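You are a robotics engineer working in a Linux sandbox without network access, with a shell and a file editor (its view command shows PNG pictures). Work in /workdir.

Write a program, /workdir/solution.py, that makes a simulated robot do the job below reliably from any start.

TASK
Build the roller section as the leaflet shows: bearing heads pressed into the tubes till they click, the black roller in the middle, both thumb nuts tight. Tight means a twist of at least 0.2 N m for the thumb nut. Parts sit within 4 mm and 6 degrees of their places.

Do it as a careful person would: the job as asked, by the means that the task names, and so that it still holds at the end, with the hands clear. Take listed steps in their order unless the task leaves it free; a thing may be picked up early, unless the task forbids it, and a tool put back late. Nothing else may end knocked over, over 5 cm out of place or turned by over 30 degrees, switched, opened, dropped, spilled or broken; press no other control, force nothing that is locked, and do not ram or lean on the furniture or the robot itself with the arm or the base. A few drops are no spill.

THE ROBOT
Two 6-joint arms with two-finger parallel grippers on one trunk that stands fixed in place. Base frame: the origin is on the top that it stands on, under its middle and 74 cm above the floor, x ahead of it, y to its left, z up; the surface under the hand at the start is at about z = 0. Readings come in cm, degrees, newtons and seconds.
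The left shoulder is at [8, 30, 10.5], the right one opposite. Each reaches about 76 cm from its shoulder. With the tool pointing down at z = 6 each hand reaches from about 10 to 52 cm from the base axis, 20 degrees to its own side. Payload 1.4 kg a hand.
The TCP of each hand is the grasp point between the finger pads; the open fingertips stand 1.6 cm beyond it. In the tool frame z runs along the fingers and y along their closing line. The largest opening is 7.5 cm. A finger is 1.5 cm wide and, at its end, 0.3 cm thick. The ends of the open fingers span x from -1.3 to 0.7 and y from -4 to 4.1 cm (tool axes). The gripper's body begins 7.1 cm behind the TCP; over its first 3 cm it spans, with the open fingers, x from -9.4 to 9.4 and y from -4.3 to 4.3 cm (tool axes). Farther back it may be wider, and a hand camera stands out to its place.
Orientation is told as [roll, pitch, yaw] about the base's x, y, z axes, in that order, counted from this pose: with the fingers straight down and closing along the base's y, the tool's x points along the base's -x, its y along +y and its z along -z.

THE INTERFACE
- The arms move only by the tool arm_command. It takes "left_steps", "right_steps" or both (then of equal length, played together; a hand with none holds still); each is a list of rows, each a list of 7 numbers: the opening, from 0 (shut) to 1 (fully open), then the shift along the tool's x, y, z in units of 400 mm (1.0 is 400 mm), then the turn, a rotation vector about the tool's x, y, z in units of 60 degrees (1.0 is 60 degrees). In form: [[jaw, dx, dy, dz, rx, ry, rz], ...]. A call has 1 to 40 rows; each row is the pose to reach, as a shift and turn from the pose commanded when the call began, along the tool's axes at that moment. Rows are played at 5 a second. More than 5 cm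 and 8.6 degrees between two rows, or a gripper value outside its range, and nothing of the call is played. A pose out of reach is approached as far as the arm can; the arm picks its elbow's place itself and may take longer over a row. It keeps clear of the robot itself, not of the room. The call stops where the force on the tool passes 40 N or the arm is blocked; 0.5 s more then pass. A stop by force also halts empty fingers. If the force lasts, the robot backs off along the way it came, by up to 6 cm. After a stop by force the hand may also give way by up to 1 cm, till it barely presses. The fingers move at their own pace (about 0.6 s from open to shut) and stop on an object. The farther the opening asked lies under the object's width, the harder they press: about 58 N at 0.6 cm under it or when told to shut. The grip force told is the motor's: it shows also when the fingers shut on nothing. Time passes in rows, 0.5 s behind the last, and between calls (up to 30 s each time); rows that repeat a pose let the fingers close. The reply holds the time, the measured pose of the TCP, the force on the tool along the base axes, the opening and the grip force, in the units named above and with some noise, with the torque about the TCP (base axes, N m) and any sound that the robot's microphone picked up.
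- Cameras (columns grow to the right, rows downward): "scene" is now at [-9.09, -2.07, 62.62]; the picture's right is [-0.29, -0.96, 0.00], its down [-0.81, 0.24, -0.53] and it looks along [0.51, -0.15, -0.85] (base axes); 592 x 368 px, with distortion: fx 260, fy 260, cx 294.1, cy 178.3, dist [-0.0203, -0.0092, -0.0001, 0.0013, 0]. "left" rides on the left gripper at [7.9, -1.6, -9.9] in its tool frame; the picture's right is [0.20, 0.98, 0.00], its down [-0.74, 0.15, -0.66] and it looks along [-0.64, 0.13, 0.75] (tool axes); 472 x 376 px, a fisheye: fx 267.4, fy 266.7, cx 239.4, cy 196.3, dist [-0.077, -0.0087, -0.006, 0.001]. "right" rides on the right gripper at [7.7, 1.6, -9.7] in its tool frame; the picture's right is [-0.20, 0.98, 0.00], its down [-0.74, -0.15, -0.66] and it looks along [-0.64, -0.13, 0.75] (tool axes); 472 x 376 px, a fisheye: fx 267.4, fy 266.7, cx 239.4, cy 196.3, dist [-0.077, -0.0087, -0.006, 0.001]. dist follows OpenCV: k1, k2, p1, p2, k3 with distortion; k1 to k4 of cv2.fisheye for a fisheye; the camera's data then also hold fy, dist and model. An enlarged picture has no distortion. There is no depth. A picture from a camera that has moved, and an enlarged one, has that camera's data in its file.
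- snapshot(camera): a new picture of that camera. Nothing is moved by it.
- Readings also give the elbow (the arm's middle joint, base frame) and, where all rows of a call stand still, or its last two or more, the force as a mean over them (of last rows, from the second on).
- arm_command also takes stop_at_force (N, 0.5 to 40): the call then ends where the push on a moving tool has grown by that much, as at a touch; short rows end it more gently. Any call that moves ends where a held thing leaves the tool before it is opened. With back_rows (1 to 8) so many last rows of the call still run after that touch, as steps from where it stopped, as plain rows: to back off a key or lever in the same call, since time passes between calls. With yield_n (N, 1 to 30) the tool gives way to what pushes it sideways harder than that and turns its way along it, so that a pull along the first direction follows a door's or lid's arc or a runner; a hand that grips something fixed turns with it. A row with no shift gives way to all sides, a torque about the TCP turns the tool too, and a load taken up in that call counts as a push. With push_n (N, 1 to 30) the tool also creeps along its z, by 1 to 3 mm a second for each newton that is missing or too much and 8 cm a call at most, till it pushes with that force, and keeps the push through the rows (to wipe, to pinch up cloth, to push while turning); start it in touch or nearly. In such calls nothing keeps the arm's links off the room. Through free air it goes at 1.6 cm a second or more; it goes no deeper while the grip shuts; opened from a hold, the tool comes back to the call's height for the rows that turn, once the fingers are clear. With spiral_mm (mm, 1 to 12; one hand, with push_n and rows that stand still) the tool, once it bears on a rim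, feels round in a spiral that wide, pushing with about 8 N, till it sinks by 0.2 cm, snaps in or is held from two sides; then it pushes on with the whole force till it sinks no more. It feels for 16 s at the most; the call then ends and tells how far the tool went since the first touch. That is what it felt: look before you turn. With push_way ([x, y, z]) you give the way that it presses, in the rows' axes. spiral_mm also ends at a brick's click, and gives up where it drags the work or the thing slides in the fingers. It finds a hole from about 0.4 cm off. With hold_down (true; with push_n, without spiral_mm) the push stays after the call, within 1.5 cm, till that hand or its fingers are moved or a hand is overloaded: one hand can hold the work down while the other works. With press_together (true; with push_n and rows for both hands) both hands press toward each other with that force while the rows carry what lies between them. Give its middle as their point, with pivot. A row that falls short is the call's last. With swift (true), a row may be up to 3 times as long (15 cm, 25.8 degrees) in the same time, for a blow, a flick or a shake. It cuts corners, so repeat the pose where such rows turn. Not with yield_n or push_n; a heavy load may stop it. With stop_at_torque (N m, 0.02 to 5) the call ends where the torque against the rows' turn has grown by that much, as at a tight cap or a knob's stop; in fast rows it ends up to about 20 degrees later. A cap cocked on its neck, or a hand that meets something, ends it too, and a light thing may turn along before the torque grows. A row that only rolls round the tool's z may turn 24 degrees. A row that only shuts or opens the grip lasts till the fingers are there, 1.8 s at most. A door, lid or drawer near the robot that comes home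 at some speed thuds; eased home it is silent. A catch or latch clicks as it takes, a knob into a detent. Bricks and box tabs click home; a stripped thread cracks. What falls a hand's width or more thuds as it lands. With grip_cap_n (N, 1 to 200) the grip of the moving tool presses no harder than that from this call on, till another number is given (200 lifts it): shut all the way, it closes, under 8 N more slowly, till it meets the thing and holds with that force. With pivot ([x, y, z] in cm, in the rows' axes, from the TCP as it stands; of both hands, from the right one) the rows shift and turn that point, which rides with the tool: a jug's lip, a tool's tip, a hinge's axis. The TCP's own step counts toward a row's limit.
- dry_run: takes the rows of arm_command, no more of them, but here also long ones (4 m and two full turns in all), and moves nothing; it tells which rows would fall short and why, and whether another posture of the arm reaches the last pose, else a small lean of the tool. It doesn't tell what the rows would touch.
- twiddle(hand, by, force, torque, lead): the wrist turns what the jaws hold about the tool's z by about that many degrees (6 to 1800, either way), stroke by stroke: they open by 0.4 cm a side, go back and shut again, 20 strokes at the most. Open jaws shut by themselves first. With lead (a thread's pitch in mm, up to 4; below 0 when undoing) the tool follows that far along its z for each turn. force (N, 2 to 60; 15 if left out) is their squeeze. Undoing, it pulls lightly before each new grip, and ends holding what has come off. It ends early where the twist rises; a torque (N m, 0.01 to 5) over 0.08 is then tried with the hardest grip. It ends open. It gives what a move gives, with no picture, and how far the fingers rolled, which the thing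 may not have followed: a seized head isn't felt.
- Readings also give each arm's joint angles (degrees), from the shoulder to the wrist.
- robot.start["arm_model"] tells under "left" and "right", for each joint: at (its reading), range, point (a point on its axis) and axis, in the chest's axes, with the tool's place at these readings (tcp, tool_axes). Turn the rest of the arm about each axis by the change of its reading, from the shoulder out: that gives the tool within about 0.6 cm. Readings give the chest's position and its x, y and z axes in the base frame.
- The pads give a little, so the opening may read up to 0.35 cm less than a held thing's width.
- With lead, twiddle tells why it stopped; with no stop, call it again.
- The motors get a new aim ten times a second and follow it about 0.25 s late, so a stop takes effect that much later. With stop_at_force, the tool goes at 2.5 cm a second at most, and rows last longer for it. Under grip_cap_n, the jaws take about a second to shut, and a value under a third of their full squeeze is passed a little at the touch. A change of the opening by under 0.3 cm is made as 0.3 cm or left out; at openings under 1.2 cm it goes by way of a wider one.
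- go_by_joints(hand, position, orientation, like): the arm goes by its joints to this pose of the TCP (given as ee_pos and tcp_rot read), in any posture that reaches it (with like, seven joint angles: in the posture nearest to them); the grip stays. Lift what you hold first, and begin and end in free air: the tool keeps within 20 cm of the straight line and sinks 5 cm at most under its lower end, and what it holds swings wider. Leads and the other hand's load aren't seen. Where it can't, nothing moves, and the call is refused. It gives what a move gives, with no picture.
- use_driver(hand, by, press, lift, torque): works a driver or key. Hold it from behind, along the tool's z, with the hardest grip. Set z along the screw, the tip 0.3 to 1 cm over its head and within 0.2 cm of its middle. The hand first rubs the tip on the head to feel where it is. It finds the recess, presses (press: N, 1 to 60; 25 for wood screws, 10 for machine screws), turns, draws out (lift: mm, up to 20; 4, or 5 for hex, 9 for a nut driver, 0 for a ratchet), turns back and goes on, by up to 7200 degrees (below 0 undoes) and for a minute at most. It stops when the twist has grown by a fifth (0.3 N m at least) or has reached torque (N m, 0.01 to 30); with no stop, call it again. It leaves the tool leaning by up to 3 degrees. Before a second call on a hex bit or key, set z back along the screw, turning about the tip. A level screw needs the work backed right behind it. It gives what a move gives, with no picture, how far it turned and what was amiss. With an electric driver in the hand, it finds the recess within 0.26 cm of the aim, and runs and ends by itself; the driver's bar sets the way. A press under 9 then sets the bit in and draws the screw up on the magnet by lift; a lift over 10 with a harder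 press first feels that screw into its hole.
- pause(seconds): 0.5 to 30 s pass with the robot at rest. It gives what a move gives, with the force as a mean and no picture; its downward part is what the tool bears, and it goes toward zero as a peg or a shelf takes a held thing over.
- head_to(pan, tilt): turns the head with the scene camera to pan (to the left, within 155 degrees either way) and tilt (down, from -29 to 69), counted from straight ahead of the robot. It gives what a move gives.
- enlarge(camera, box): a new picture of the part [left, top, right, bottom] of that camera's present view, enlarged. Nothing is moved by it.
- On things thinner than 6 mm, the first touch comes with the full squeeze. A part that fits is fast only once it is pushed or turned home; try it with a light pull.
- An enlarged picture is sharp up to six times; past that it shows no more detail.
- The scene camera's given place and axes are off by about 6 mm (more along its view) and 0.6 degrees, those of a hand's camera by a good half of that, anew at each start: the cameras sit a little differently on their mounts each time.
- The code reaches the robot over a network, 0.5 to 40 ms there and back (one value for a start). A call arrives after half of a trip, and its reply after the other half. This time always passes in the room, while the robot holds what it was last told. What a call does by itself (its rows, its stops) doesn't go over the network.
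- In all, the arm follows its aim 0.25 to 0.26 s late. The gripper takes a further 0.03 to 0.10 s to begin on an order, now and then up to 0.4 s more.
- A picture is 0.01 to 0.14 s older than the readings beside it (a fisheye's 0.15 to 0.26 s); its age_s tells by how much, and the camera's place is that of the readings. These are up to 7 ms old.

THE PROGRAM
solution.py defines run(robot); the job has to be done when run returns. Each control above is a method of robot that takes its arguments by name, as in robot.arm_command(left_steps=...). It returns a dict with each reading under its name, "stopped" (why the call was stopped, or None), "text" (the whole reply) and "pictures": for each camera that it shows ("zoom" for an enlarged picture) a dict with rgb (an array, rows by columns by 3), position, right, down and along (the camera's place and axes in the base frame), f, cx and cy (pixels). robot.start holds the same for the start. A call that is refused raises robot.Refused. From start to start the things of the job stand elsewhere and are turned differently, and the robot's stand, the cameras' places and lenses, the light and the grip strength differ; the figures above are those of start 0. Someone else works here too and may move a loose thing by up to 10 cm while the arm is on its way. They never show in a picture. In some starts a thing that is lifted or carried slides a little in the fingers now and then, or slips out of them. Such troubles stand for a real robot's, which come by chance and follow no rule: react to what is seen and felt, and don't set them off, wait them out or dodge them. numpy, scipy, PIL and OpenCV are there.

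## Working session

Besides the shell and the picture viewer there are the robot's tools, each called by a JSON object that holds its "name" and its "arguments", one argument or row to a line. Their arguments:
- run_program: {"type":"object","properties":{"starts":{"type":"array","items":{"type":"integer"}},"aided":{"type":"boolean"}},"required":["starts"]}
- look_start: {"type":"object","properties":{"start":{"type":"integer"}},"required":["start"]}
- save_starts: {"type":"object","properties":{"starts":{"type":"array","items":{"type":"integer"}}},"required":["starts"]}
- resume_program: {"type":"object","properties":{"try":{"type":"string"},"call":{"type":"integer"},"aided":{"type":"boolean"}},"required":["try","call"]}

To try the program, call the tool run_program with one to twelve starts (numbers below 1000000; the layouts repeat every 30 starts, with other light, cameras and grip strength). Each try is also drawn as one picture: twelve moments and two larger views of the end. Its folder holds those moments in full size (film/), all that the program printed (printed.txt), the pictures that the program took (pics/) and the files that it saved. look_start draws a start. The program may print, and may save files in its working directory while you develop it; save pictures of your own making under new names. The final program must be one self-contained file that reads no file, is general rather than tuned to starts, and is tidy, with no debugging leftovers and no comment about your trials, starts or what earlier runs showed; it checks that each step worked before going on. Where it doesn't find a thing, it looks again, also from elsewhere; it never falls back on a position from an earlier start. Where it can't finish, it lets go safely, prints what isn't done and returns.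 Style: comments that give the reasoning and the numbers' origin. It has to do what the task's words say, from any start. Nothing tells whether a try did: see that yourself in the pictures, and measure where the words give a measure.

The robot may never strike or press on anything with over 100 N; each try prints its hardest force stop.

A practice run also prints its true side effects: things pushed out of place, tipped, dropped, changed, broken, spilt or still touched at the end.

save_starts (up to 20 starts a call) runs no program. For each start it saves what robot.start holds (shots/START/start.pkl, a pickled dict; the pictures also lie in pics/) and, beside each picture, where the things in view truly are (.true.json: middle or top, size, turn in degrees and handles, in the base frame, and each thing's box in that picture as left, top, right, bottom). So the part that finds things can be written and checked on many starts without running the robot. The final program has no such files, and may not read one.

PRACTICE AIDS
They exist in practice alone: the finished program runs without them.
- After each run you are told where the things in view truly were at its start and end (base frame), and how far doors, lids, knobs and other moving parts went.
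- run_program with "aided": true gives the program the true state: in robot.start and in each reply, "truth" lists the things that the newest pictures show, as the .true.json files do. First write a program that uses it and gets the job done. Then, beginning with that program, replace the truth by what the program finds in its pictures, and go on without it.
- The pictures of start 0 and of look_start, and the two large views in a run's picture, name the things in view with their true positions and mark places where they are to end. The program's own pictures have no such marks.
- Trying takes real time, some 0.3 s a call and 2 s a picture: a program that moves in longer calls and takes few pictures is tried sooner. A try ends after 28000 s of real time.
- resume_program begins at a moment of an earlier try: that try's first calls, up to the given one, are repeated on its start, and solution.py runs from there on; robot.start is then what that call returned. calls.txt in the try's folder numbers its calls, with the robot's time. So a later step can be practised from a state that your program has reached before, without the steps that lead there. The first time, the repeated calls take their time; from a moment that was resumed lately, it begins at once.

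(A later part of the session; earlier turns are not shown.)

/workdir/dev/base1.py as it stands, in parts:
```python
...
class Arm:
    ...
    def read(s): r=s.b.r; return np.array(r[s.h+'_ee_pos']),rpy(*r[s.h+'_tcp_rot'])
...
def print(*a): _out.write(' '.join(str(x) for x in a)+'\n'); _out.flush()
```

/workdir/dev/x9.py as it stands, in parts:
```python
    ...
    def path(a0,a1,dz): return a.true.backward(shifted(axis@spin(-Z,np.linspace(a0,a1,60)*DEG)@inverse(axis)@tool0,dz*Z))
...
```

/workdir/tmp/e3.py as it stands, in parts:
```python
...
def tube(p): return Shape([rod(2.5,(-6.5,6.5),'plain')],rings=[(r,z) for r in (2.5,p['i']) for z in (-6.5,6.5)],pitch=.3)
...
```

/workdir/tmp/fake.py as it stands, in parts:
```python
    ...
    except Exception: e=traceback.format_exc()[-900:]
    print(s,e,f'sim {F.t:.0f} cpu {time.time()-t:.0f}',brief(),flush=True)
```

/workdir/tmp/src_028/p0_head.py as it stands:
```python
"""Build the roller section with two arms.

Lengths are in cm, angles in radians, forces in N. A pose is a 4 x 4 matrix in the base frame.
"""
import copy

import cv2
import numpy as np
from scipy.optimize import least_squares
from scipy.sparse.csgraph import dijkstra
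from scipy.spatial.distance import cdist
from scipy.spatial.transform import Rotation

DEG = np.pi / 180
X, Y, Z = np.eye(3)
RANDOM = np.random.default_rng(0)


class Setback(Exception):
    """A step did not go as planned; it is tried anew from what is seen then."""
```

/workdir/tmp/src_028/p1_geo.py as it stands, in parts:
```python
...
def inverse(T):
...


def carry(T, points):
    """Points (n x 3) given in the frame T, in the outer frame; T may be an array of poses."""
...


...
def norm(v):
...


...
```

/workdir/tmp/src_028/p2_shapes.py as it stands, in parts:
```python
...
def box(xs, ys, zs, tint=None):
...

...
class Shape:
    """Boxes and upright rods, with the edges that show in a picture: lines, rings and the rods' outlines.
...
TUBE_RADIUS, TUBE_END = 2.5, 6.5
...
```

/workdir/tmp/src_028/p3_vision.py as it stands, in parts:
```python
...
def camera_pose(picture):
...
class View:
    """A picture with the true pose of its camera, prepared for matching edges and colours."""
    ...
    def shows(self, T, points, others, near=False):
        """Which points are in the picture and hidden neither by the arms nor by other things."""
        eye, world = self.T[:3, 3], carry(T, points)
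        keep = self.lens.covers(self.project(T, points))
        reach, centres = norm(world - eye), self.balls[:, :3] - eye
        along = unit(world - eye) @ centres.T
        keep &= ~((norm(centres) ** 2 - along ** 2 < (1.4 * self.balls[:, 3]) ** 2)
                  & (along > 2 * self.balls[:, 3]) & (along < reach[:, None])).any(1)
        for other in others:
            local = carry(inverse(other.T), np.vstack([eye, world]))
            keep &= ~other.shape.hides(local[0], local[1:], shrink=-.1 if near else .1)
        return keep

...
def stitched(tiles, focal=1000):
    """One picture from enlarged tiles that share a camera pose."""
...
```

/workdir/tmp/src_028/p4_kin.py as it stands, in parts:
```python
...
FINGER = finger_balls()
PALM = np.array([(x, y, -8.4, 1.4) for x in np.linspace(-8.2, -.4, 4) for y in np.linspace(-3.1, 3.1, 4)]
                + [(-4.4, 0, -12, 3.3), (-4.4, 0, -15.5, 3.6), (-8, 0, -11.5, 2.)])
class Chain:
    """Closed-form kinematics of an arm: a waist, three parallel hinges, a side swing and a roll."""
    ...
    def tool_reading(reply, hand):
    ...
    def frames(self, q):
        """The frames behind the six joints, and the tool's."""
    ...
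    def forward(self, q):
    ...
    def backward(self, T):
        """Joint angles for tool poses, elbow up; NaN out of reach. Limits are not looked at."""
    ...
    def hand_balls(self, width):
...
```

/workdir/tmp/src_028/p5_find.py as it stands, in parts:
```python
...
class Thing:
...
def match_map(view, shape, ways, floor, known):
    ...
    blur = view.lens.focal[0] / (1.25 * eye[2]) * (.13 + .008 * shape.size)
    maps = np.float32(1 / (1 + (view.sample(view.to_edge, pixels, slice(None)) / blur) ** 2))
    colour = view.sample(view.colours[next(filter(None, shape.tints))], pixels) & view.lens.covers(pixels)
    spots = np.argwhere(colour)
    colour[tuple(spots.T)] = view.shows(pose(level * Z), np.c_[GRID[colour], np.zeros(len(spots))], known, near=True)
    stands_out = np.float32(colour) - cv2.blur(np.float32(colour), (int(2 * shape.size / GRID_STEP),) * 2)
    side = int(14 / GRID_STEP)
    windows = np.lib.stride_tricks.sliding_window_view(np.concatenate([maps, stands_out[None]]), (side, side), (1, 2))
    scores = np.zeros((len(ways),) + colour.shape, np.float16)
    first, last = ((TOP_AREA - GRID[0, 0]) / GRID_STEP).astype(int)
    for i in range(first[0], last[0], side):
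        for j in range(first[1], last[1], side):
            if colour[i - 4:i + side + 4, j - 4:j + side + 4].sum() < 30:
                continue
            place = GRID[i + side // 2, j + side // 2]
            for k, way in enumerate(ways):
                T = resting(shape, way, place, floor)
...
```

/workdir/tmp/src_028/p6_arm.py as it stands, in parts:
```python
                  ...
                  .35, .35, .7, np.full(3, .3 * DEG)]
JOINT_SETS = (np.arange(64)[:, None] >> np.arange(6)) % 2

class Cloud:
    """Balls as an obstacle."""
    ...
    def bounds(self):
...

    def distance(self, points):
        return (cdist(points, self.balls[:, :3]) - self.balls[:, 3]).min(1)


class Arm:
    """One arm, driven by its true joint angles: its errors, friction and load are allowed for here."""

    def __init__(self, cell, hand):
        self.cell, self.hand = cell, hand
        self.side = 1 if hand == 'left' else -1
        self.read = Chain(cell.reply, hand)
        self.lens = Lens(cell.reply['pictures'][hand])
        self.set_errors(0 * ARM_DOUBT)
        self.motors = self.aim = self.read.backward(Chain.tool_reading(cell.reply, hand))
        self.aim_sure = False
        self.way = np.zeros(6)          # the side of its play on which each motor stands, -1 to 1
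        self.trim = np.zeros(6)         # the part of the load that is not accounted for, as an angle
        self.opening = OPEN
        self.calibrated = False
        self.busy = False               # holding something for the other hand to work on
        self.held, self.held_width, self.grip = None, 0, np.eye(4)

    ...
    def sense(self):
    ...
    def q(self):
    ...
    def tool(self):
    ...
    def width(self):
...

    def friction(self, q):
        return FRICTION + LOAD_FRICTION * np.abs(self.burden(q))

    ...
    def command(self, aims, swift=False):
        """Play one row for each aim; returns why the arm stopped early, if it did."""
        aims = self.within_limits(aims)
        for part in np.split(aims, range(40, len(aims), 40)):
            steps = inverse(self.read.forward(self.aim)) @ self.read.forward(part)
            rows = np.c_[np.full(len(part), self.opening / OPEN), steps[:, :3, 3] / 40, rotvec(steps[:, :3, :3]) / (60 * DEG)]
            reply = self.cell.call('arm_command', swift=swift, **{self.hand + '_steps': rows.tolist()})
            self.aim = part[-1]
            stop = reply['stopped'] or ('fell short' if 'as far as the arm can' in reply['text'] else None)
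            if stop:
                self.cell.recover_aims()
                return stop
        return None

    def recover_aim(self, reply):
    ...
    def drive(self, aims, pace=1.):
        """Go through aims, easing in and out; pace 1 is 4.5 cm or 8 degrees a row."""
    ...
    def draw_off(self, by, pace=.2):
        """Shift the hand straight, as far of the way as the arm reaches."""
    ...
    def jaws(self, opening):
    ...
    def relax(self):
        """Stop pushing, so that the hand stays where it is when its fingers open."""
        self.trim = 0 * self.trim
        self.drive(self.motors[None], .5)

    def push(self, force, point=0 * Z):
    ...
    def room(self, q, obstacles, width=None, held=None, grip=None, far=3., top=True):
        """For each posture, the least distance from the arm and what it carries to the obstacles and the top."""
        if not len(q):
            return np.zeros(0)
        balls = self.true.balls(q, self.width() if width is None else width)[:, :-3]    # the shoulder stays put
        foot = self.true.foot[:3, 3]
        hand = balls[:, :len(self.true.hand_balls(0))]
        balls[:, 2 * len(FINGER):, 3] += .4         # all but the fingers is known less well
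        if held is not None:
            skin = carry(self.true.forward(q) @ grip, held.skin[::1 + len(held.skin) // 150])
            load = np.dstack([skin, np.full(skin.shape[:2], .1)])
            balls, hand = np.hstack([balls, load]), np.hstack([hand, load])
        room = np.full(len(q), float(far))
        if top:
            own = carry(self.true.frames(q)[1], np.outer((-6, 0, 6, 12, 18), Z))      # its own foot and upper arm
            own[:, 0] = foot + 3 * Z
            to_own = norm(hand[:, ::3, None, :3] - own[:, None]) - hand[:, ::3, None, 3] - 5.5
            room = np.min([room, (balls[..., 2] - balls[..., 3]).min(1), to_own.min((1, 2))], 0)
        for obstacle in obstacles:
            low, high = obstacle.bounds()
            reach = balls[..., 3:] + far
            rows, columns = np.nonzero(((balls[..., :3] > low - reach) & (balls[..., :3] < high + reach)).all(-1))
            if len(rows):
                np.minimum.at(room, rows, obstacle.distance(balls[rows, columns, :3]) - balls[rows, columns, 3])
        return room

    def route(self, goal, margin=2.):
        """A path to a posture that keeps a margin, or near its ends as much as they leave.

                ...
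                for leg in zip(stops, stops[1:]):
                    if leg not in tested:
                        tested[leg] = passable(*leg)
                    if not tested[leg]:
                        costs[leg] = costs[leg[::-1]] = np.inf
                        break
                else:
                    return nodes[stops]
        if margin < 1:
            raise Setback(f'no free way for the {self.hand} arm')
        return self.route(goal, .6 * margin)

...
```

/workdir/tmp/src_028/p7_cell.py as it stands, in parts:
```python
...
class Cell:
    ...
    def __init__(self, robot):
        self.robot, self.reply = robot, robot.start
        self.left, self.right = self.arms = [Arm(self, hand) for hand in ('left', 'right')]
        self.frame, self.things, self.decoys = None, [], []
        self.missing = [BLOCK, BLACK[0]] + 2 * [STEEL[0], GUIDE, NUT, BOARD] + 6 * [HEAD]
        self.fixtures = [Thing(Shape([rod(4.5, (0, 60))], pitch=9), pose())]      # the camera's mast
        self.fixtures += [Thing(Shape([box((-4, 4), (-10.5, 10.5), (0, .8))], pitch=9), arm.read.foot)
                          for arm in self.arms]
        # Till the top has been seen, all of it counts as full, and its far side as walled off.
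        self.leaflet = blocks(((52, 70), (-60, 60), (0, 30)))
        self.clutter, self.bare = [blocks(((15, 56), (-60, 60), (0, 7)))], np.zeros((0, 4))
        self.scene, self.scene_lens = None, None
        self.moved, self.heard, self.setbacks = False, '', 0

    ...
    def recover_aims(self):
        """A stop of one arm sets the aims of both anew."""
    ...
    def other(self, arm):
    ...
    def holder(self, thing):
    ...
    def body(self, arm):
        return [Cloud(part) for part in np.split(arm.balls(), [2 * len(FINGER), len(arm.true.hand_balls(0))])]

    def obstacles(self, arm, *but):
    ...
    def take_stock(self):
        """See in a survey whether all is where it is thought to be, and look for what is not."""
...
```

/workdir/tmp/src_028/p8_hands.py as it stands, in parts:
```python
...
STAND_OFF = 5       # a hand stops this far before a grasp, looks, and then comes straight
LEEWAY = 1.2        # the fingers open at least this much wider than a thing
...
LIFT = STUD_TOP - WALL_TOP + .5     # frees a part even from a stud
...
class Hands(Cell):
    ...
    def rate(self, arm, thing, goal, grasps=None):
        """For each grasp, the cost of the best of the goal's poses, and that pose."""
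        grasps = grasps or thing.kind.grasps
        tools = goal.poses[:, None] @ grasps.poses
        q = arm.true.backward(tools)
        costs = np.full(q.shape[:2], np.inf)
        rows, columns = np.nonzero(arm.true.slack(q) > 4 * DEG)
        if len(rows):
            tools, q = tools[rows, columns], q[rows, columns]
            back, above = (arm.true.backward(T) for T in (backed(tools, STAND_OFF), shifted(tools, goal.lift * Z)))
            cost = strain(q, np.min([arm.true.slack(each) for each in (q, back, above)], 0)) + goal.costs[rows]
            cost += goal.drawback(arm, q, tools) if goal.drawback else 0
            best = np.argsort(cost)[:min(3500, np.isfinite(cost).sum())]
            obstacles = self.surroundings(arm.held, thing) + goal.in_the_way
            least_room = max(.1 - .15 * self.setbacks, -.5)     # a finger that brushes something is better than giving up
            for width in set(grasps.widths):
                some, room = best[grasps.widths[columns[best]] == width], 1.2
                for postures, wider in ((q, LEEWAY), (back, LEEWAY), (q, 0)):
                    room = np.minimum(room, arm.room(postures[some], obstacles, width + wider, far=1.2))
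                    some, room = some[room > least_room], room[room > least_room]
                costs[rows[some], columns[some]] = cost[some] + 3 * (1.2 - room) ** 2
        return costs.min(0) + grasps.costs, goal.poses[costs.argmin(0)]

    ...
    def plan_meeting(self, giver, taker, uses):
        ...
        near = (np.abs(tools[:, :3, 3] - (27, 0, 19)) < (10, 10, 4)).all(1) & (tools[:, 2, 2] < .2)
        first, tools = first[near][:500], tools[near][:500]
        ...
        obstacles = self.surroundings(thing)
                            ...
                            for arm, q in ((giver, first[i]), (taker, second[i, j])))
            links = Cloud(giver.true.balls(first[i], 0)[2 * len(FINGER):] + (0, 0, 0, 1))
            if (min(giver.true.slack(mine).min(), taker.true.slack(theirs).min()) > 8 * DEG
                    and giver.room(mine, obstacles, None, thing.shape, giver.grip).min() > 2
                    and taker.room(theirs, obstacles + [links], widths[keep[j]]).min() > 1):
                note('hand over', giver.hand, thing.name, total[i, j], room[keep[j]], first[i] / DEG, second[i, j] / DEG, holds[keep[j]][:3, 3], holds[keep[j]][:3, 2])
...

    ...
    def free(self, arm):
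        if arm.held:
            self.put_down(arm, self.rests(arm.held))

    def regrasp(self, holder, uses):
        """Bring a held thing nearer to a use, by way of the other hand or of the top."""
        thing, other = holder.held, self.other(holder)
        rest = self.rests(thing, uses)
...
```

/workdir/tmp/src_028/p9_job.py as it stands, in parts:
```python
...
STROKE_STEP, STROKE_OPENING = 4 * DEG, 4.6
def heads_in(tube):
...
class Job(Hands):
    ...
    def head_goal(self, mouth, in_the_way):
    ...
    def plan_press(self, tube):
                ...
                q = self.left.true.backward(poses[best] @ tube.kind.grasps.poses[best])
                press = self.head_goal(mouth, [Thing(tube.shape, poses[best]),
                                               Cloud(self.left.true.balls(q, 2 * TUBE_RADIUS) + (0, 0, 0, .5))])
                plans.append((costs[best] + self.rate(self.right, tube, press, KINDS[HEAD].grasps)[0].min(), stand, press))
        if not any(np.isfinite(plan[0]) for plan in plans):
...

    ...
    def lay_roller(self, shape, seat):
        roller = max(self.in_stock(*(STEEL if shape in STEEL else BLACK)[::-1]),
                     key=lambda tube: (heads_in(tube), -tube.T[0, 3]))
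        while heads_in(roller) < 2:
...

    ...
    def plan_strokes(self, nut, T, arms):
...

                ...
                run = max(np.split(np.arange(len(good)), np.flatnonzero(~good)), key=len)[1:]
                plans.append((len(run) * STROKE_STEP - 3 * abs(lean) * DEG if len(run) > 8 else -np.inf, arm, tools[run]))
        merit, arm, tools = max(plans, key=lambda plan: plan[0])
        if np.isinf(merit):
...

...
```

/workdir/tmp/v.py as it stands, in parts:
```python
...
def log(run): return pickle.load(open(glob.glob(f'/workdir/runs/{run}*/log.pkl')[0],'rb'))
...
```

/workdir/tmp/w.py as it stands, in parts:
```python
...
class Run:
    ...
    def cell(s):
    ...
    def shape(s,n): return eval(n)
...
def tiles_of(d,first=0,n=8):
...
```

```bash
cd /workdir; cat > tmp/ed1.py <<'EOF'
import re
def sub(f,a,b,n=1):
    p=f'/workdir/src/{f}'; s=open(p).read(); assert s.count(a)>=1,(f,a); assert n==0 or s.count(a)==n,(f,a,s.count(a)); open(p,'w').write(s.replace(a,b))
EOF
cat > tmp/e_a.py <<'EOF'
exec(open('/workdir/tmp/ed1.py').read())
sub('p0_head.py','import copy\n','import copy\nfrom contextlib import suppress\n')
sub('p6_arm.py','''    def distance(self, points):
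        return (cdist(points, self.balls[:, :3]) - self.balls[:, 3]).min(1)

''','''    def distance(self, points):
        parts = np.array_split(points, 1 + len(points) // 5000)     # to spare memory
        return np.concatenate([(cdist(part, self.balls[:, :3]) - self.balls[:, 3]).min(1) for part in parts])


class Limb(Cloud):
    """A part of the other arm. The robot refuses to come within about 5 cm of a forearm or an upper arm."""
    BERTH = 4.5

''')
sub('p6_arm.py','''        self.calibrated = False
''','''        self.calibrated = False
        self.shunned = []               # postures that it has failed to get to
''')
sub('p6_arm.py','''    def friction(self, q):
''','''    def limbs(self, q, width):
        """The arm as the other one has to see it: the fingers, the palm, the wrist, and the long links."""
        parts = np.split(self.true.balls(q, width), np.cumsum([2 * len(FINGER), len(PALM) + len(self.true.stalk), 4]))
        return [Limb(part) for part in parts[:3]] + [Limb(parts[3] + (0, 0, 0, Limb.BERTH))]

    def dislike(self, q):
        """A cost of postures near those that it has failed to get to, so that the next plan differs."""
        return sum((8 * np.exp(-(norm((q - bad) * (1, 1, 1, 1, 1, .5)) / .6) ** 2) for bad in self.shunned), 0 * q[..., 0])

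    def friction(self, q):
''')
sub('p6_arm.py','''            if stop:
                self.cell.recover_aims()
                return stop
''','''            if stop:
                self.cell.recover_aims()
                self.shunned += [self.aim + self.errors[:6]] * (stop == 'fell short')
                return stop
''')
sub('p6_arm.py','''        self.drive(self.motors[None], .5)
''','''        with suppress(Setback):     # after a stop it no longer pushes either
            self.drive(self.motors[None], .5)
''')
sub('p6_arm.py','''        balls = self.true.balls(q, self.width() if width is None else width)[:, :-3]    # the shoulder stays put
        foot = self.true.foot[:3, 3]
        hand = balls[:, :len(self.true.hand_balls(0))]
        balls[:, 2 * len(FINGER):, 3] += .4         # all but the fingers is known less well
        if held is not None:
            skin = carry(self.true.forward(q) @ grip, held.skin[::1 + len(held.skin) // 150])
            load = np.dstack([skin, np.full(skin.shape[:2], .1)])
            balls, hand = np.hstack([balls, load]), np.hstack([hand, load])
        room = np.full(len(q), float(far))
        if top:
            own = carry(self.true.frames(q)[1], np.outer((-6, 0, 6, 12, 18), Z))      # its own foot and upper arm
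            own[:, 0] = foot + 3 * Z
            to_own = norm(hand[:, ::3, None, :3] - own[:, None]) - hand[:, ::3, None, 3] - 5.5
            room = np.min([room, (balls[..., 2] - balls[..., 3]).min(1), to_own.min((1, 2))], 0)
        for obstacle in obstacles:
            low, high = obstacle.bounds()
            reach = balls[..., 3:] + far
            rows, columns = np.nonzero(((balls[..., :3] > low - reach) & (balls[..., :3] < high + reach)).all(-1))
            if len(rows):
                np.minimum.at(room, rows, obstacle.distance(balls[rows, columns, :3]) - balls[rows, columns, 3])
        return room
''','''        balls = self.true.balls(q, self.width() if width is None else width)[:, :-3]    # the shoulder stays put
        fingers, hand = 2 * len(FINGER), len(self.true.hand_balls(0))
        balls[:, fingers:, 3] += .4         # all but the fingers is known less well
        links = slice(hand + 4, balls.shape[1])
        if held is not None:
            skin = carry(self.true.forward(q) @ grip, held.skin[::1 + len(held.skin) // 150])
            balls = np.hstack([balls, np.dstack([skin, np.full(skin.shape[:2], .1)])])
        room = np.full(len(q), float(far))
        if top:
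            # Its own foot and upper arm, which the robot takes to be 5 cm in radius.
            some = balls[:, np.r_[:fingers:3, fingers:hand, links.stop:balls.shape[1]:3]]
            local = carry(inverse(self.true.frames(q)[1]), some[..., :3])
            axis = np.minimum(norm(local - np.clip(local, 0, 22) * Z), norm(some[..., :3] - self.true.foot[:3, 3] - 3 * Z))
            room = np.min([room, (balls[..., 2] - balls[..., 3]).min(1), (axis - some[..., 3] - 5.5).min(1)], 0)
        for obstacle in obstacles:
            low, high = obstacle.bounds()
            radii = balls[..., 3].copy()
            radii[:, links] += getattr(obstacle, 'BERTH', 0)
            reach = radii[..., None] + far
            rows, columns = np.nonzero(((balls[..., :3] > low - reach) & (balls[..., :3] < high + reach)).all(-1))
            if len(rows):
                np.minimum.at(room, rows, obstacle.distance(balls[rows, columns, :3]) - radii[rows, columns])
        return room
''')
sub('p6_arm.py','''        if margin < 1:
            raise''','''        if margin < 1:
            self.shunned.append(goal)
            raise''')
sub('p7_cell.py','''        return [Cloud(part) for part in np.split(arm.balls(), [2 * len(FINGER), len(arm.true.hand_balls(0))])]
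''','''        return arm.limbs(arm.q(), arm.width())
''')
sub('p8_hands.py','''            cost += goal.drawback(arm, q, tools) if goal.drawback else 0
''','''            cost += arm.dislike(q) + (goal.drawback(arm, q, tools) if goal.drawback else 0)
''')
sub('p8_hands.py','''            links = Cloud(giver.true.balls(first[i], 0)[2 * len(FINGER):] + (0, 0, 0, 1))
''','''            links = giver.limbs(first[i], 0)[1:]
''')
sub('p8_hands.py','''taker.room(theirs, obstacles + [links], widths[keep[j]]).min() > 1):''','''taker.room(theirs, obstacles + links, widths[keep[j]]).min() > 1.8):''')
sub('p8_hands.py','''            if arm.held:
                arm.draw_off(LIFT * Z)
            elif arm.room(arm.q()[None], self.obstacles(arm))[0] < 2:
                arm.jaws(max(arm.opening, arm.width() + LEEWAY * (arm.opening == 0)))
                arm.draw_off(-STAND_OFF * arm.tool()[:3, 2])
''','''            with suppress(Setback):     # if one hand is stuck, the other may make room for it
                if arm.held:
                    arm.draw_off(LIFT * Z)
                elif arm.room(arm.q()[None], self.obstacles(arm))[0] < 2:
                    arm.jaws(max(arm.opening, arm.width() + LEEWAY * (arm.opening == 0)))
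                    arm.draw_off(-STAND_OFF * arm.tool()[:3, 2])
''')
sub('p9_job.py','''                press = self.head_goal(mouth, [Thing(tube.shape, poses[best]),
                                               Cloud(self.left.true.balls(q, 2 * TUBE_RADIUS) + (0, 0, 0, .5))])
''','''                press = self.head_goal(mouth, [Thing(tube.shape, poses[best]), *self.left.limbs(q, 2 * TUBE_RADIUS + 1)])
''')
sub('p9_job.py','''                     key=lambda tube: (heads_in(tube), -tube.T[0, 3]))''','''                     key=lambda tube: (heads_in(tube), bool(self.holder(tube)), -tube.T[0, 3]))''')
sub('p9_job.py','''                plans.append((len(run) * STROKE_STEP - 3 * abs(lean) * DEG if len(run) > 8 else -np.inf, arm, tools[run]))
''','''                merit = len(run) * STROKE_STEP - 3 * abs(lean) * DEG - .2 * arm.dislike(q[run]).max(initial=0)
                plans.append((merit if len(run) > 8 else -np.inf, arm, tools[run]))
''')
EOF
python tmp/e_a.py; sed -i 's/cpu {time.time()-t:.0f}/cpu {time.time()-t:.0f} mem {__import__("resource").getrusage(0).ru_maxrss>>10}/' tmp/fake.py; export OMP_NUM_THREADS=1; (python tmp/fake.py 6 3 4 19 > tmp/fa.txt 2>&1 &) ; python tmp/fake.py 0 1 16 18; sleep 20; cat tmp/fa.txt
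```

```text
0 ok sim 763 cpu 45 mem 131 | ^Rh1 ^Lt2 vLt2 vRh1 | vLt4 ^Rh1 ^Lt2 vLt1 vRh3 vLt3 ^Lt2 vLt2 | | ^Rh1 ^Lt3 vLt2 vRh1 | vLt4 ^Rh1 ^Lt2 vLt1 vRh3 vLt2 ^Lt1 vLt1 | | ^Rh1 ^Lt2 vLt2 vRh1 | vLt4 ^Rh1 ^Lt2 vLt1 vRh3 vLt4 | ^Rg2 vRg1 | ^Rg3 vRg1 | ^Rn3 vRn4 ^Rd40 @R204/5 @R204/5 | ^Ln5 vLn4 ^Ld30 @L152/10 @L152/10 |
1 ok sim 813 cpu 49 mem 159 | ^Rh1 ^Lt6 vLt4 vRh2 | vLt11 ^Rh1 ^Lt3 vLt1 vRh3 vLt3 ^Rt1 vRt1 | | ^Rh1 ^Lt5 vLt4 vRh2 | vLt11 ^Rh1 ^Lt3 vLt1 vRh3 vLt2 ^Rt1 vRt0 | | ^Rh1 ^Lt4 vLt2 vRh2 | vLt9 ^Lt2 vLt4 ^Rh1 ^Lt2 vLt1 vRh4 vLt4 | ^Rg2 vRg1 | ^Rg3 vRg2 | ^Rn3 vRn2 ^Rd20 @R244/0 @R244/0 | ^Ln2 vLn2 ^Ld20 @R244/0 @R244/0 |
16 ok sim 754 cpu 43 mem 159 | ^Rh1 ^Lt2 vLt2 vRh2 | vLt2 ^Rh1 ^Lt2 vLt0 vRh3 vLt4 | | ^Rh1 ^Lt2 vLt2 vRh2 | vLt2 ^Rh1 ^Lt2 vLt0 vRh3 vLt2 ^Lt2 vLt1 | | ^Rh1 ^Lt2 vLt2 vRh2 | vLt2 ^Rh1 ^Lt2 vLt0 vRh3 vLt1 | ^Rg3 vRg2 | ^Rg3 vRg3 | ^Ln2 vLn2 ^Ld20 @R236/5 @R236/5 | ^Ln2 vLn1 ^Ld10 @L244/0 @L244/0 |
18 ok sim 800 cpu 47 mem 159 | ^Rh1 ^Lt1 vLt1 vRh3 | vLt3 ^Rh1 ^Lt2 vLt1 vRh3 vLt2 ^Lt2 vLt0 | | ^Rh1 ^Lt1 vLt1 vRh3 | vLt3 ^Rh1 ^Lt2 vLt1 vRh3 vLt2 ^Lt2 vLt0 | | ^Rh1 ^Lt2 vLt1 vRh3 | vLt3 ^Rh1 ^Lt2 vLt1 vRh3 vLt1 ^Lt1 vLt0 | ^Rg2 vRg1 | ^Rg3 vRg2 | ^Ln2 vLn2 ^Ld20 @R244/0 @R244/0 | ^Ln3 vLn1 ^Ld10 @L244/0 @L244/0 |
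6 ok sim 796 cpu 46 mem 127 | ^Rh1 ^Lt2 vLt2 vRh2 | vLt3 ^Rh1 ^Lt2 vLt1 vRh3 vLt3 ^Lt2 vLt1 | | ^Rh1 ^Lt3 vLt2 vRh2 | vLt3 ^Rh1 ^Lt2 vLt1 vRh3 vLt2 ^Lt1 vLt0 | | ^Rh1 ^Lt2 vLt2 vRh2 | vLt3 ^Rh2 ^Lt2 vLt1 vRh3 vLt2 ^Lt1 vLt0 | ^Rg2 vRg1 | ^Rg2 vRg1 | ^Ln3 vLn3 ^Ld30 @R244/0 @R244/0 | ^Ln2 vLn1 ^Ld10 @L244/0 @L244/0 |
3 ok sim 785 cpu 49 mem 128 | ^Rh1 ^Lt1 vLt2 vRh2 | vLt2 ^Rh1 ^Lt2 vLt0 vRh3 vLt2 ^Lt2 vLt1 | | ^Rh1 ^Lt1 vLt2 vRh2 | vLt2 ^Rh1 ^Lt1 vLt0 vRh3 vLt2 ^Lt1 vLt1 | | ^Rh1 ^Lt2 vLt2 vRh2 | vLt2 ^Rh1 ^Lt2 vLt0 vRh3 vLt2 ^Lt1 vLt0 | ^Rg2 vRg1 | ^Rg3 vRg1 | ^Ln3 vLn4 ^Ld30 @R236/5 @R236/5 | ^Ln2 vLn2 ^Ld10 @L236/5 @L236/5 |
4 ok sim 786 cpu 48 mem 136 | ^Rh1 ^Lt2 vLt2 vRh2 | vLt3 ^Rh1 ^Lt3 vLt0 vRh3 vLt4 ^Lt2 vLt2 | | ^Rh1 ^Lt2 vLt2 vRh2 | vLt3 ^Rh1 ^Lt2 vLt0 vRh3 vLt3 ^Lt2 vLt1 | | ^Rh1 ^Lt2 vLt2 vRh2 | vLt3 ^Rh1 ^Lt2 vLt0 vRh3 vLt2 ^Lt2 vLt0 | ^Rg2 vRg1 | ^Rg3 vRg1 | ^Ln3 vLn5 ^Ld40 @R184/5 @R184/5 | ^Ln2 vLn2 ^Ld20 @L164/5 @L164/5 |
19 ok sim 817 cpu 49 mem 148 | ^Rh1 ^Lt3 vLt2 vRh2 | vLt6 ^Rh1 ^Lt3 vLt1 vRh3 vLt4 ^Rt2 vRt1 | | ^Rh1 ^Lt3 vLt2 vRh2 | vLt6 ^Rh1 ^Lt3 vLt1 vRh3 vLt2 ^Rt1 vRt1 | | ^Rh1 ^Lt2 vLt2 vRh2 | vLt6 ^Rh1 ^Lt3 vLt1 vRh3 vLt2 ^Rt1 vRt0 | ^Rg2 vRg1 | ^Rg3 vRg2 | ^Rn3 vRn3 ^Rd30 @R240/0 @R240/0 | ^Ln6 vLn2 ^Ld20 @R232/5 @R232/5 |
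```

```bash
cd /workdir; export OMP_NUM_THREADS=1; cat > tmp/l1.py <<'EOF'
exec(open('/workdir/tmp/w.py').read())
for name,ns in (('028_start3',[724]),('028_start4',[540,556]),('028_start19',[950]),('028_start6',[822])):
    R=Run(name); c=R.cell()
    for n in ns:
        r=R.log[n][2]; print(name,n,[l for l in r['text'].split('\n') if 'far as' in l][0][:150])
        c.reply=r; [a.sense() for a in c.arms]
        for a in c.arms: print('  ',a.hand,a.room(a.motors[None],[]),a.room(a.motors[None],c.body(c.other(a)),top=False))
EOF
python tmp/l1.py; cat > tmp/l2.py <<'EOF'
exec(open('/workdir/tmp/w.py').read())
import resource,tracemalloc
def note(*a): pass
def true_error(*a): return ''
m=lambda l:print(l,resource.getrusage(0).ru_maxrss>>10)
m('start'); R=Run('028_start4'); m('run'); t=tiles_of(R.dir); p=stitched(t); m('stitched'); print(p['rgb'].shape); v=View(p,camera_pose(t[0]),R.views[0][2]); m('view'); c=R.cell(); c.survey=lambda:v; c.take_stock(); m('stock')
EOF
python tmp/l2.py
```

```text
028_start3 724 right hand out of reach, approached as far as the arm can: row 2 (row 2: the arm would meet the robot's body; short by 0.3 cm and 0.0 degrees)
   left [3.] [3.]
   right [1.48] [3.]
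028_start4 540 right hand out of reach, approached as far as the arm can: row 14 (row 14: the arm would meet the robot's body; short by 0.8 cm and 2.0 degrees)
   left [3.] [3.]
   right [-1.41] [3.]
028_start4 556 right hand out of reach, approached as far as the arm can: row 14 (row 14: the arm would meet the robot's body; short by 1.0 cm and 3.0 degrees)
   left [3.] [3.]
   right [-1.44] [3.]
028_start19 950 left hand out of reach, approached as far as the arm can: row 15 (row 15: the arm would meet the robot's body; short by 0.4 cm and 1.0 degrees)
   left [-1.33] [3.]
   right [3.] [3.]
028_start6 822 right hand out of reach, approached as far as the arm can: row 1 (row 1: the arm would meet the other arm; short by 0.4 cm and 0.0 degrees)
   left [1.44] [-0.4]
   right [3.] [-0.1]
start 99
run 116
stitched 217
(767, 2377, 3)
view 423
stock 763
```

```bash
cd /workdir; export OMP_NUM_THREADS=1; sed -n '/^\[71[0-9]/,/^\[748/p' runs/028_start3/out.txt | grep -v "settle\|  sight" | cut -c1-330 | head -20; cat > tmp/l3.py <<'EOF'
exec(open('/workdir/tmp/w.py').read())
R=Run('028_start3'); c=R.cell()
for n in (723,724,725,745,746):
    nm,k,r=R.log[n]; c.reply=r if 'left_ee_pos' in r else c.reply; [a.sense() for a in c.arms]; a=c.right
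    print(n,nm,len(k.get('right_steps',[])),a.motors/DEG,a.room(a.motors[None],[]),r['text'][-200:] if 'far as' in r['text'] else '')
for f in R.extra['follow']:
    if 715<f['n']<750: print(f['n'],f['hand'],f['by'],f['q0']/DEG,f['goal']/DEG,f['held'])
print([l for l in open(R.dir+'/out.txt') if 'errors' in l])
EOF
python tmp/l3.py
```

```text
[711|1270] CHECKPOINT pressed
[711|1270] plans [4.55 4.16 4.94 4.89 4.3  5.04]
[711|1270] hover left steel tube 2.19 [34.33 20.56  3.75] [-0.02  1.    0.01] [ 0.   -0.15 -0.99]
[719|1294] pick right bearing head [ 24.96 -23.04   2.91] 2.06 18.35 [ 0.35  0.   -0.8 ] [-1.  0. -0.]
[724|1308]   > arm_command right hand out of reach, approached as far as the arm can: row 2 (row 2: the arm would meet the robot's body; short by 0.3 cm and 0.0 degrees)
[725|1309] SETBACK the right arm stopped: fell short
[741|1325] plans [4.55 4.16 4.94 4.89 4.3  5.04]
[741|1325] pick right bearing head [ 25.02 -22.94   3.  ] 1.89 18.35 [ 0.35  0.   -0.8 ] [-1.  0. -0.]
[746|1346]   > arm_command right hand out of reach, approached as far as the arm can: row 2 (row 2: the arm would meet the robot's body; short by 0.5 cm and 0.0 degrees)
[747|1347] SETBACK the right arm stopped: fell short
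[761|1358] plans [4.55 4.16 4.94 4.89 4.3  5.04]
[761|1358] pick right bearing head [ 25.03 -22.95   3.  ] 1.89 17.16 [ 0.35  0.   -0.8 ] [-1.  0. -0.]
[766|1379]   > arm_command right hand out of reach, approached as far as the arm can: row 2 (row 2: the arm would meet the robot's body; short by 0.4 cm and 0.0 degrees)
[767|1380] SETBACK the right arm stopped: fell short
[781|1392] plans [4.55 4.16 4.94 4.89 4.3  5.04]
[781|1392] pick right bearing head [ 25.03 -22.95   2.99] 1.91 17.16 [ 0.35  0.   -0.8 ] [-1.  0. -0.]
[786|1413]   > arm_command right hand out of reach, approached as far as the arm can: row 2 (row 2: the arm would meet the robot's body; short by 0.4 cm and 0.0 degrees)
[787|1414] SETBACK the right arm stopped: fell short
[801|1426] plans [4.55 4.16 4.94 4.89 4.3  5.04]
[801|1426] pick right bearing head [ 25.06 -22.95   3.02] 1.87 18.35 [ 0.35  0.   -0.8 ] [-1.  0. -0.]
723 arm_command 6 [ 48.99 -39.83  60.62  43.75 -37.22  38.64] [1.38] 
724 arm_command 7 [ 47.81 -39.43  61.38  42.04 -36.81  37.44] [1.48] 0 degrees)
right joints allow a turn about the tool's z of: [80.0, -10.0]
chest position: [-0.01, 0.0, 10.5]
chest axes: [[1.0, 0.0, 0.0], [0.0, 1.0, 0.0], [0.0, 0.0, 1.0]]
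head pan, tilt: [0.1, 55.0]
725 pause 0 [ 47.76 -39.29  61.41  41.59 -36.72  37.18] [1.55] 
745 arm_command 5 [ 49.23 -39.64  60.68  43.61 -37.57  39.  ] [1.48] 
746 arm_command 7 [ 48.47 -39.22  61.39  41.95 -37.24  38.13] [1.64] 0 degrees)
right joints allow a turn about the tool's z of: [80.0, -10.0]
chest position: [-0.01, 0.0, 10.5]
chest axes: [[1.0, 0.0, 0.0], [0.0, 1.0, 0.0], [0.0, 0.0, 1.0]]
head pan, tilt: [0.1, 55.0]
716 left slide [ -0.69   6.29  29.13  56.22  -8.79 -91.77] [ -0.58   7.13  31.36  52.54  -9.26 -91.54] steel tube
719 left draw_off [ -0.59   7.04  31.01  53.53 -10.04 -91.49] [  1.18   3.96  22.61  65.33  -9.98 -89.69] 
720 right travel [-105.16   15.4    -5.21   61.52    0.19   -0.14] [ 56.89 -40.78  57.65  53.91 -41.57  49.61] 
723 right slide [ 56.75 -40.72  57.49  53.97 -41.5   49.57] [ 50.19 -39.56  60.99  44.43 -38.83  41.45] 
729 right draw_off [ 48.65 -38.9   61.67  42.34 -37.5   39.73] [ 63.14 -39.43  52.54  63.53 -42.29  57.6 ] 
731 left travel [  1.37   3.93  22.57  65.3   -9.95 -89.51] [105.  15.  -5.  62.   0.   0.] 
733 right travel [ 62.77 -39.4   52.97  63.33 -41.85  57.15] [-105.   15.   -5.   62.    0.    0.] 
742 right travel [-105.01   15.     -4.49   61.71   -0.15    0.19] [ 56.48 -40.19  57.09  53.87 -41.16  49.08] 
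745 right slide [ 56.36 -40.28  57.16  53.68 -41.21  48.97] [ 50.08 -39.57  60.98  44.39 -38.76  41.37] 
['[38|82] errors left [ 0.8   0.67 -0.24  0.8  -1.55  0.17  0.6   0.76 -0.17  0.23 -1.23  0.    0.34 -0.21 -0.   -0.44 -0.09 -0.13] 0.87\n', '[71|132] errors right [ 0.87  0.17  0.31  0.49 -1.42  2.53  1.18  0.37 -0.07 -0.23 -1.02  0.    0.33 -0.16  0.53 -0.38  0.49  0.25] 0.55\n']
```

```bash
cd /workdir; export OMP_NUM_THREADS=1; cat > tmp/l4.py <<'EOF'
exec(open('/workdir/tmp/w.py').read())
import os
rows=[]
for d in sorted(glob.glob('/workdir/runs/02[678]_*')):
    if not os.path.exists(d+'/dbg.pkl'): continue
    R=Run(d.split('/')[-1]); c=R.cell()
    for i,(n,k,r) in enumerate(R.log):
        if 'left_ee_pos' not in r or n!='arm_command': continue
        a=c.left if 'left_steps' in k else c.right
        st=np.array(k[a.hand+'_steps'])
        q=a.read.backward(Chain.tool_reading(r,a.hand)); fr=a.read.frames(q); hb=a.read.hand_balls(r[a.hand+'_grip_width'])
        P=carry(inverse(fr[1])@fr[6],hb[:,:3]); du=norm(P-np.clip(P,0,22)*Z)-hb[:,3]
        P0=carry(inverse(fr[0])@fr[6],hb[:,:3]); db=norm(P0-np.clip(P0,0,10.5)*Z)-hb[:,3]
        rows.append((min(du.min(),db.min()),d[-11:],i,a.hand,"robot's body" in r['text'],du.min(),db.min(),hb[du.argmin()],P[du.argmin()],hb[db.argmin()],P0[db.argmin()],q/DEG))
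rows.sort(key=lambda r:r[0]); last=None; k=0
for r in rows:
    key=(r[1],r[4],r[2]//30 if not r[4] else 0)
    if key==last: continue
    last=key; k+=1
    if k<25 or r[4] and k<200: print(*[f'{x:.1f}' if isinstance(x,float) else x for x in r[1:]])
EOF
python tmp/l4.py | cut -c1-220 | head -50
```

```text
Traceback (most recent call last):
  File "/workdir/tmp/l4.py", line 6, in <module>
    R=Run(d.split('/')[-1]); c=R.cell()
                               ~~~~~~^^
  File "<string>", line 17, in cell
  File "/workdir/src/p7_cell.py", line 21, in __init__
    self.left, self.right = self.arms = [Arm(self, hand) for hand in ('left', 'right')]
                                         ~~~^^^^^^^^^^^^
  File "/workdir/src/p6_arm.py", line 43, in __init__
    self.read = Chain(cell.reply, hand)
                ~~~~~^^^^^^^^^^^^^^^^^^
  File "/workdir/src/p4_kin.py", line 44, in __init__
    self.mount = inverse(tool) @ camera_pose(start['pictures'][hand])
                                             ~~~~~~~~~~~~~~~~~^^^^^^
KeyError: 'left'
```

```bash
cd /workdir; export OMP_NUM_THREADS=1; sed -i 's/02\[678\]/02[78]/' tmp/l4.py; python tmp/l4.py | cut -c1-220 | head -50
```

```text
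/028_start4 570 right True 4.3 5.8 [  8.65   1.73 -10.9    1.7 ] [5.21 3.   2.09] [  8.65   1.73 -10.9    1.7 ] [ 4.78  3.   15.38] [ -1.61 -38.48  48.24  56.18  -7.84   9.31]
/028_start4 573 right False 4.3 5.8 [  8.65   1.73 -10.9    1.7 ] [5.27 2.97 1.99] [  8.65   1.73 -10.9    1.7 ] [ 4.9   2.97 15.33] [ -1.61 -38.31  48.21  55.91  -8.31   9.41]
/028_start4 612 right True 4.4 5.8 [  8.65   1.73 -10.9    1.7 ] [5.28 2.96 2.03] [  8.65   1.73 -10.9    1.7 ] [ 4.92  2.96 15.34] [ -1.44 -37.86  48.2   55.81  -7.42   8.94]
/028_start4 615 right False 4.4 5.8 [  8.65   1.73 -10.9    1.7 ] [5.39 2.88 1.65] [  8.65   1.73 -10.9    1.7 ] [ 5.2   2.88 15.14] [ -1.18 -38.31  48.42  54.64  -8.21   8.98]
/028_start4 654 right True 4.4 5.9 [  8.65   1.73 -10.9    1.7 ] [5.33 3.04 1.88] [  8.65   1.73 -10.9    1.7 ] [ 5.09  3.04 15.24] [ -1.74 -37.49  48.27  55.5   -8.     9.59]
/028_start4 671 right False 4.5 5.9 [  8.65   1.73 -10.9    1.7 ] [5.45 2.88 1.75] [  8.65   1.73 -10.9    1.7 ] [ 5.26  2.88 15.21] [ -4.49 -37.5   48.16  54.86  -8.     8.85]
/028_start4 629 right False 4.5 5.9 [  8.65   1.73 -10.9    1.7 ] [5.45 2.9  1.8 ] [  8.65   1.73 -10.9    1.7 ] [ 5.22  2.9  15.25] [ -3.27 -37.62  48.13  54.98  -7.81   8.87]
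/028_start4 668 right True 4.5 6.0 [  8.65   1.73 -10.9    1.7 ] [5.43 2.95 1.99] [  8.65   1.73 -10.9    1.7 ] [ 5.12  2.95 15.37] [ -4.29 -37.34  47.92  55.6   -7.64   8.98]
/028_start4 657 right False 4.5 5.9 [  8.65   1.73 -10.9    1.7 ] [5.4  3.03 1.71] [  8.65   1.73 -10.9    1.7 ] [ 5.23  3.03 15.15] [ -1.77 -37.6   48.36  54.93  -8.13   9.61]
/028_start4 540 right True 4.5 6.0 [  8.65   1.73 -10.9    1.7 ] [5.5  2.85 2.08] [  8.65   1.73 -10.9    1.7 ] [ 5.08  2.85 15.5 ] [ -2.3  -37.66  47.67  55.69  -7.35   8.4 ]
/028_start4 643 right False 4.5 6.0 [  8.65   1.73 -10.9    1.7 ] [5.48 2.92 1.85] [  8.65   1.73 -10.9    1.7 ] [ 5.17  2.92 15.34] [ -2.95 -38.06  48.02  55.07  -7.44   8.75]
/028_start4 559 right False 4.5 6.0 [  8.65   1.73 -10.9    1.7 ] [5.55 2.81 1.75] [  8.65   1.73 -10.9    1.7 ] [ 5.3   2.81 15.29] [ -2.93 -37.98  47.95  54.74  -8.12   8.58]
/028_start4 587 right False 4.5 6.0 [  8.65   1.73 -10.9    1.7 ] [5.52 2.93 1.62] [  8.65   1.73 -10.9    1.7 ] [ 5.35  2.93 15.18] [ -3.05 -38.03  48.22  54.43  -7.99   9.09]
/028_start4 601 right False 4.6 6.0 [  8.65   1.73 -10.9    1.7 ] [5.58 2.88 1.59] [  8.65   1.73 -10.9    1.7 ] [ 5.41  2.88 15.19] [ -1.79 -38.08  48.16  54.15  -7.65   8.66]
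028_start19 950 left True 4.6 6.3 [  8.69  -1.75 -10.97   1.7 ] [ 5.34 -3.3   2.77] [  8.69  -1.75 -10.97   1.7 ] [ 5.24 -3.3  15.58] [ -2.4  -29.98  47.81  55.96  -2.21  -5.87]
/028_start4 542 right False 4.7 6.1 [  8.65   1.73 -10.9    1.7 ] [5.68 2.85 1.7 ] [  8.65   1.73 -10.9    1.7 ] [ 5.42  2.85 15.34] [ -2.16 -37.99  47.77  54.5   -7.96   8.69]
028_start19 953 left False 4.7 6.4 [  8.69  -1.75 -10.97   1.7 ] [ 5.37 -3.43  2.58] [  8.69  -1.75 -10.97   1.7 ] [ 5.35 -3.43 15.45] [ -3.22 -30.18  48.02  55.43  -1.82  -6.64]
028_start19 318 right False 5.2 6.9 [  8.74   1.8  -10.9    1.7 ] [ 6.82  0.85 -0.  ] [  8.74   1.8  -10.9    1.7 ] [ 7.61  0.85 14.39] [ -0.42 -34.64  47.87  45.86  -0.58  -3.88]
/028_start9 302 right False 5.6 7.3 [  8.65   1.85 -10.85   1.7 ] [ 7.27  0.26 -0.17] [  8.65   1.85 -10.85   1.7 ] [ 8.15  0.26 14.38] [ 27.34 -33.63  47.39  45.04   1.49  -7.58]
/028_start9 453 right False 5.6 6.9 [  8.65   1.85 -10.85   1.7 ] [ 3.    6.02 -2.93] [  8.65   1.85 -10.85   1.7 ] [ 6.19  6.02 10.36] [ 42.11 -42.65  58.85  51.16 -20.69  32.71]
/028_start9 559 right False 5.7 7.5 [  8.65   1.85 -10.85   1.7 ] [ 6.84 -2.59 -1.15] [  8.65   1.85 -10.85   1.7 ] [ 8.42 -2.59 13.12] [-19.4  -31.84  49.71  43.92   7.77 -22.98]
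028_start10 460 right False 5.8 7.6 [  8.6    1.78 -10.91   1.7 ] [7.33 1.38 0.02] [  8.6    1.78 -10.91   1.7 ] [ 8.91  1.38 12.95] [ 22.96 -19.4   47.38  45.17   5.57  -4.17]
028_start15 314 right False 5.8 7.5 [  8.69   1.73 -10.9    1.7 ] [7.29 1.85 0.32] [  8.69   1.73 -10.9    1.7 ] [ 8.    1.85 14.67] [ -4.19 -32.19  46.96  46.12   4.23  -1.3 ]
028_start19 321 right False 5.8 7.7 [  8.74   1.8  -10.9    1.7 ] [ 7.3   0.86 -1.6 ] [  8.74   1.8  -10.9    1.7 ] [ 9.14  0.86 12.73] [ -0.33 -29.61  49.59  40.08  -1.39  -3.5 ]
/028_start3 806 right True 7.4 8.6 [  8.72   1.73 -10.89   1.7 ] [ 3.72  4.11 -7.16] [  8.72   1.73 -10.89   1.7 ] [9.41 4.11 7.3 ] [ 48.4  -39.17  61.46  42.5  -36.93  38.05]
/028_start3 724 right True 7.4 8.6 [  8.72   1.73 -10.89   1.7 ] [ 3.81  4.05 -7.18] [  8.72   1.73 -10.89   1.7 ] [9.5  4.05 7.38] [ 47.81 -39.43  61.38  42.04 -36.81  37.44]
/028_start3 786 right True 7.4 8.6 [  8.72   1.73 -10.89   1.7 ] [ 3.78  4.01 -7.22] [  8.72   1.73 -10.89   1.7 ] [9.51 4.01 7.34] [ 47.89 -39.53  61.47  41.9  -36.99  37.38]
/028_start3 826 right True 7.5 8.8 [  8.72   1.73 -10.89   1.7 ] [ 3.87  4.1  -7.29] [  8.72   1.73 -10.89   1.7 ] [9.62 4.1  7.33] [ 49.08 -39.45  61.33  42.64 -37.61  38.9 ]
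/028_start3 846 right True 7.5 8.8 [  8.72   1.73 -10.89   1.7 ] [ 3.88  4.11 -7.31] [  8.72   1.73 -10.89   1.7 ] [9.63 4.11 7.31] [ 48.91 -39.35  61.38  42.39 -37.4   38.71]
/028_start3 746 right True 7.5 8.8 [  8.72   1.73 -10.89   1.7 ] [ 3.91  4.06 -7.32] [  8.72   1.73 -10.89   1.7 ] [9.66 4.06 7.3 ] [ 48.47 -39.22  61.39  41.95 -37.24  38.13]
/028_start3 766 right True 7.6 8.8 [  8.72   1.73 -10.89   1.7 ] [ 3.94  4.11 -7.32] [  8.72   1.73 -10.89   1.7 ] [9.67 4.11 7.29] [ 48.38 -38.99  61.35  42.1  -37.21  38.44]
```

```bash
cd /workdir; export OMP_NUM_THREADS=1; cat > tmp/e_b.py <<'EOF'
exec(open('/workdir/tmp/ed1.py').read())
sub('p6_arm.py','''            # Its own foot and upper arm, which the robot takes to be 5 cm in radius.
            some = balls[:, np.r_[:fingers:3, fingers:hand, links.stop:balls.shape[1]:3]]
            local = carry(inverse(self.true.frames(q)[1]), some[..., :3])
            axis = np.minimum(norm(local - np.clip(local, 0, 22) * Z), norm(some[..., :3] - self.true.foot[:3, 3] - 3 * Z))
            room = np.min([room, (balls[..., 2] - balls[..., 3]).min(1), (axis - some[..., 3] - 5.5).min(1)], 0)
''','''            some = balls[:, np.r_[:fingers:3, fingers:hand, links.stop:balls.shape[1]:3]]
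            local = carry(inverse(self.true.frames(q)[1]), some[..., :3])
            to_upper_arm = norm(local - np.clip(local, -3, 22) * Z) - some[..., 3] - BERTH - 1
            room = np.min([room, (balls[..., 2] - balls[..., 3]).min(1), to_upper_arm.min(1)], 0)
''')
sub('p6_arm.py','''    """A part of the other arm. The robot refuses to come within about 5 cm of a forearm or an upper arm."""
    BERTH = 4.5
''','''    """A part of the other arm."""
''')
sub('p6_arm.py','Limb.BERTH','BERTH')
sub('p6_arm.py',"getattr(obstacle, 'BERTH', 0)","BERTH * isinstance(obstacle, Limb)")
sub('p6_arm.py','''JOINT_SETS = ''','''BERTH = 4.5     # the robot's own guard keeps about this much farther from its feet and long links than they reach
JOINT_SETS = ''')
sub('p7_cell.py','''        self.fixtures += [Thing(Shape([box((-4, 4), (-10.5, 10.5), (0, .8))], pitch=9), arm.read.foot)
''','''        self.fixtures += [Thing(Shape([box((-4.5, 4.5), (-11, 11), (0, 1 + BERTH))], pitch=9), arm.read.foot)
''')
sub('p3_vision.py','''        eye, world = self.T[:3, 3], carry(T, points)
''','''        if len(points) > 4000:      # to spare memory
            return np.concatenate([self.shows(T, half, others, near) for half in np.array_split(points, 2)])
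        eye, world = self.T[:3, 3], carry(T, points)
''')
sub('p3_vision.py','''    scores = np.zeros((len(ways),) + colour.shape, np.float16)''','''    scores = np.zeros((len(ways),) + colour.shape, np.float16)''')
EOF
python tmp/e_b.py; python tmp/l2.py; sed -i "s/a.room(a.motors\[None\],\[\])/a.room(a.motors[None],c.fixtures)/" tmp/l1.py; python tmp/l1.py
```

```text
start 99
run 116
stitched 217
(767, 2377, 3)
view 423
stock 423
028_start3 724 right hand out of reach, approached as far as the arm can: row 2 (row 2: the arm would meet the robot's body; short by 0.3 cm and 0.0 degrees)
   left [3.] [3.]
   right [-0.65] [3.]
028_start4 540 right hand out of reach, approached as far as the arm can: row 14 (row 14: the arm would meet the robot's body; short by 0.8 cm and 2.0 degrees)
   left [3.] [3.]
   right [-1.41] [3.]
028_start4 556 right hand out of reach, approached as far as the arm can: row 14 (row 14: the arm would meet the robot's body; short by 1.0 cm and 3.0 degrees)
   left [3.] [3.]
   right [-1.44] [3.]
028_start19 950 left hand out of reach, approached as far as the arm can: row 15 (row 15: the arm would meet the robot's body; short by 0.4 cm and 1.0 degrees)
   left [-1.33] [3.]
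   right [3.] [3.]
028_start6 822 right hand out of reach, approached as far as the arm can: row 1 (row 1: the arm would meet the other arm; short by 0.4 cm and 0.0 degrees)
   left [1.44] [-0.4]
   right [2.35] [-0.1]Traceback (most recent call last):
  File "/workdir/tmp/e_b.py", line 28, in <module>
    sub('p3_vision.py','''    scores = np.zeros((len(ways),) + colour.shape, np.float16)''','''    scores = np.zeros((len(ways),) + colour.shape, np.float16)''')
    ~~~^^^^^^^^^^^^^^^^^^^^^^^^^^^^^^^^^^^^^^^^^^^^^^^^^^^^^^^^^^^^^^^^^^^^^^^^^^^^^^^^^^^^^^^^^^^^^^^^^^^^^^^^^^^^^^^^^^^^^^^^^^^^^^^^^^^^^^^^^^^^^^^^^^^^^^^^^^
  File "<string>", line 3, in sub
AssertionError: ('p3_vision.py', '    scores = np.zeros((len(ways),) + colour.shape, np.float16)')
```

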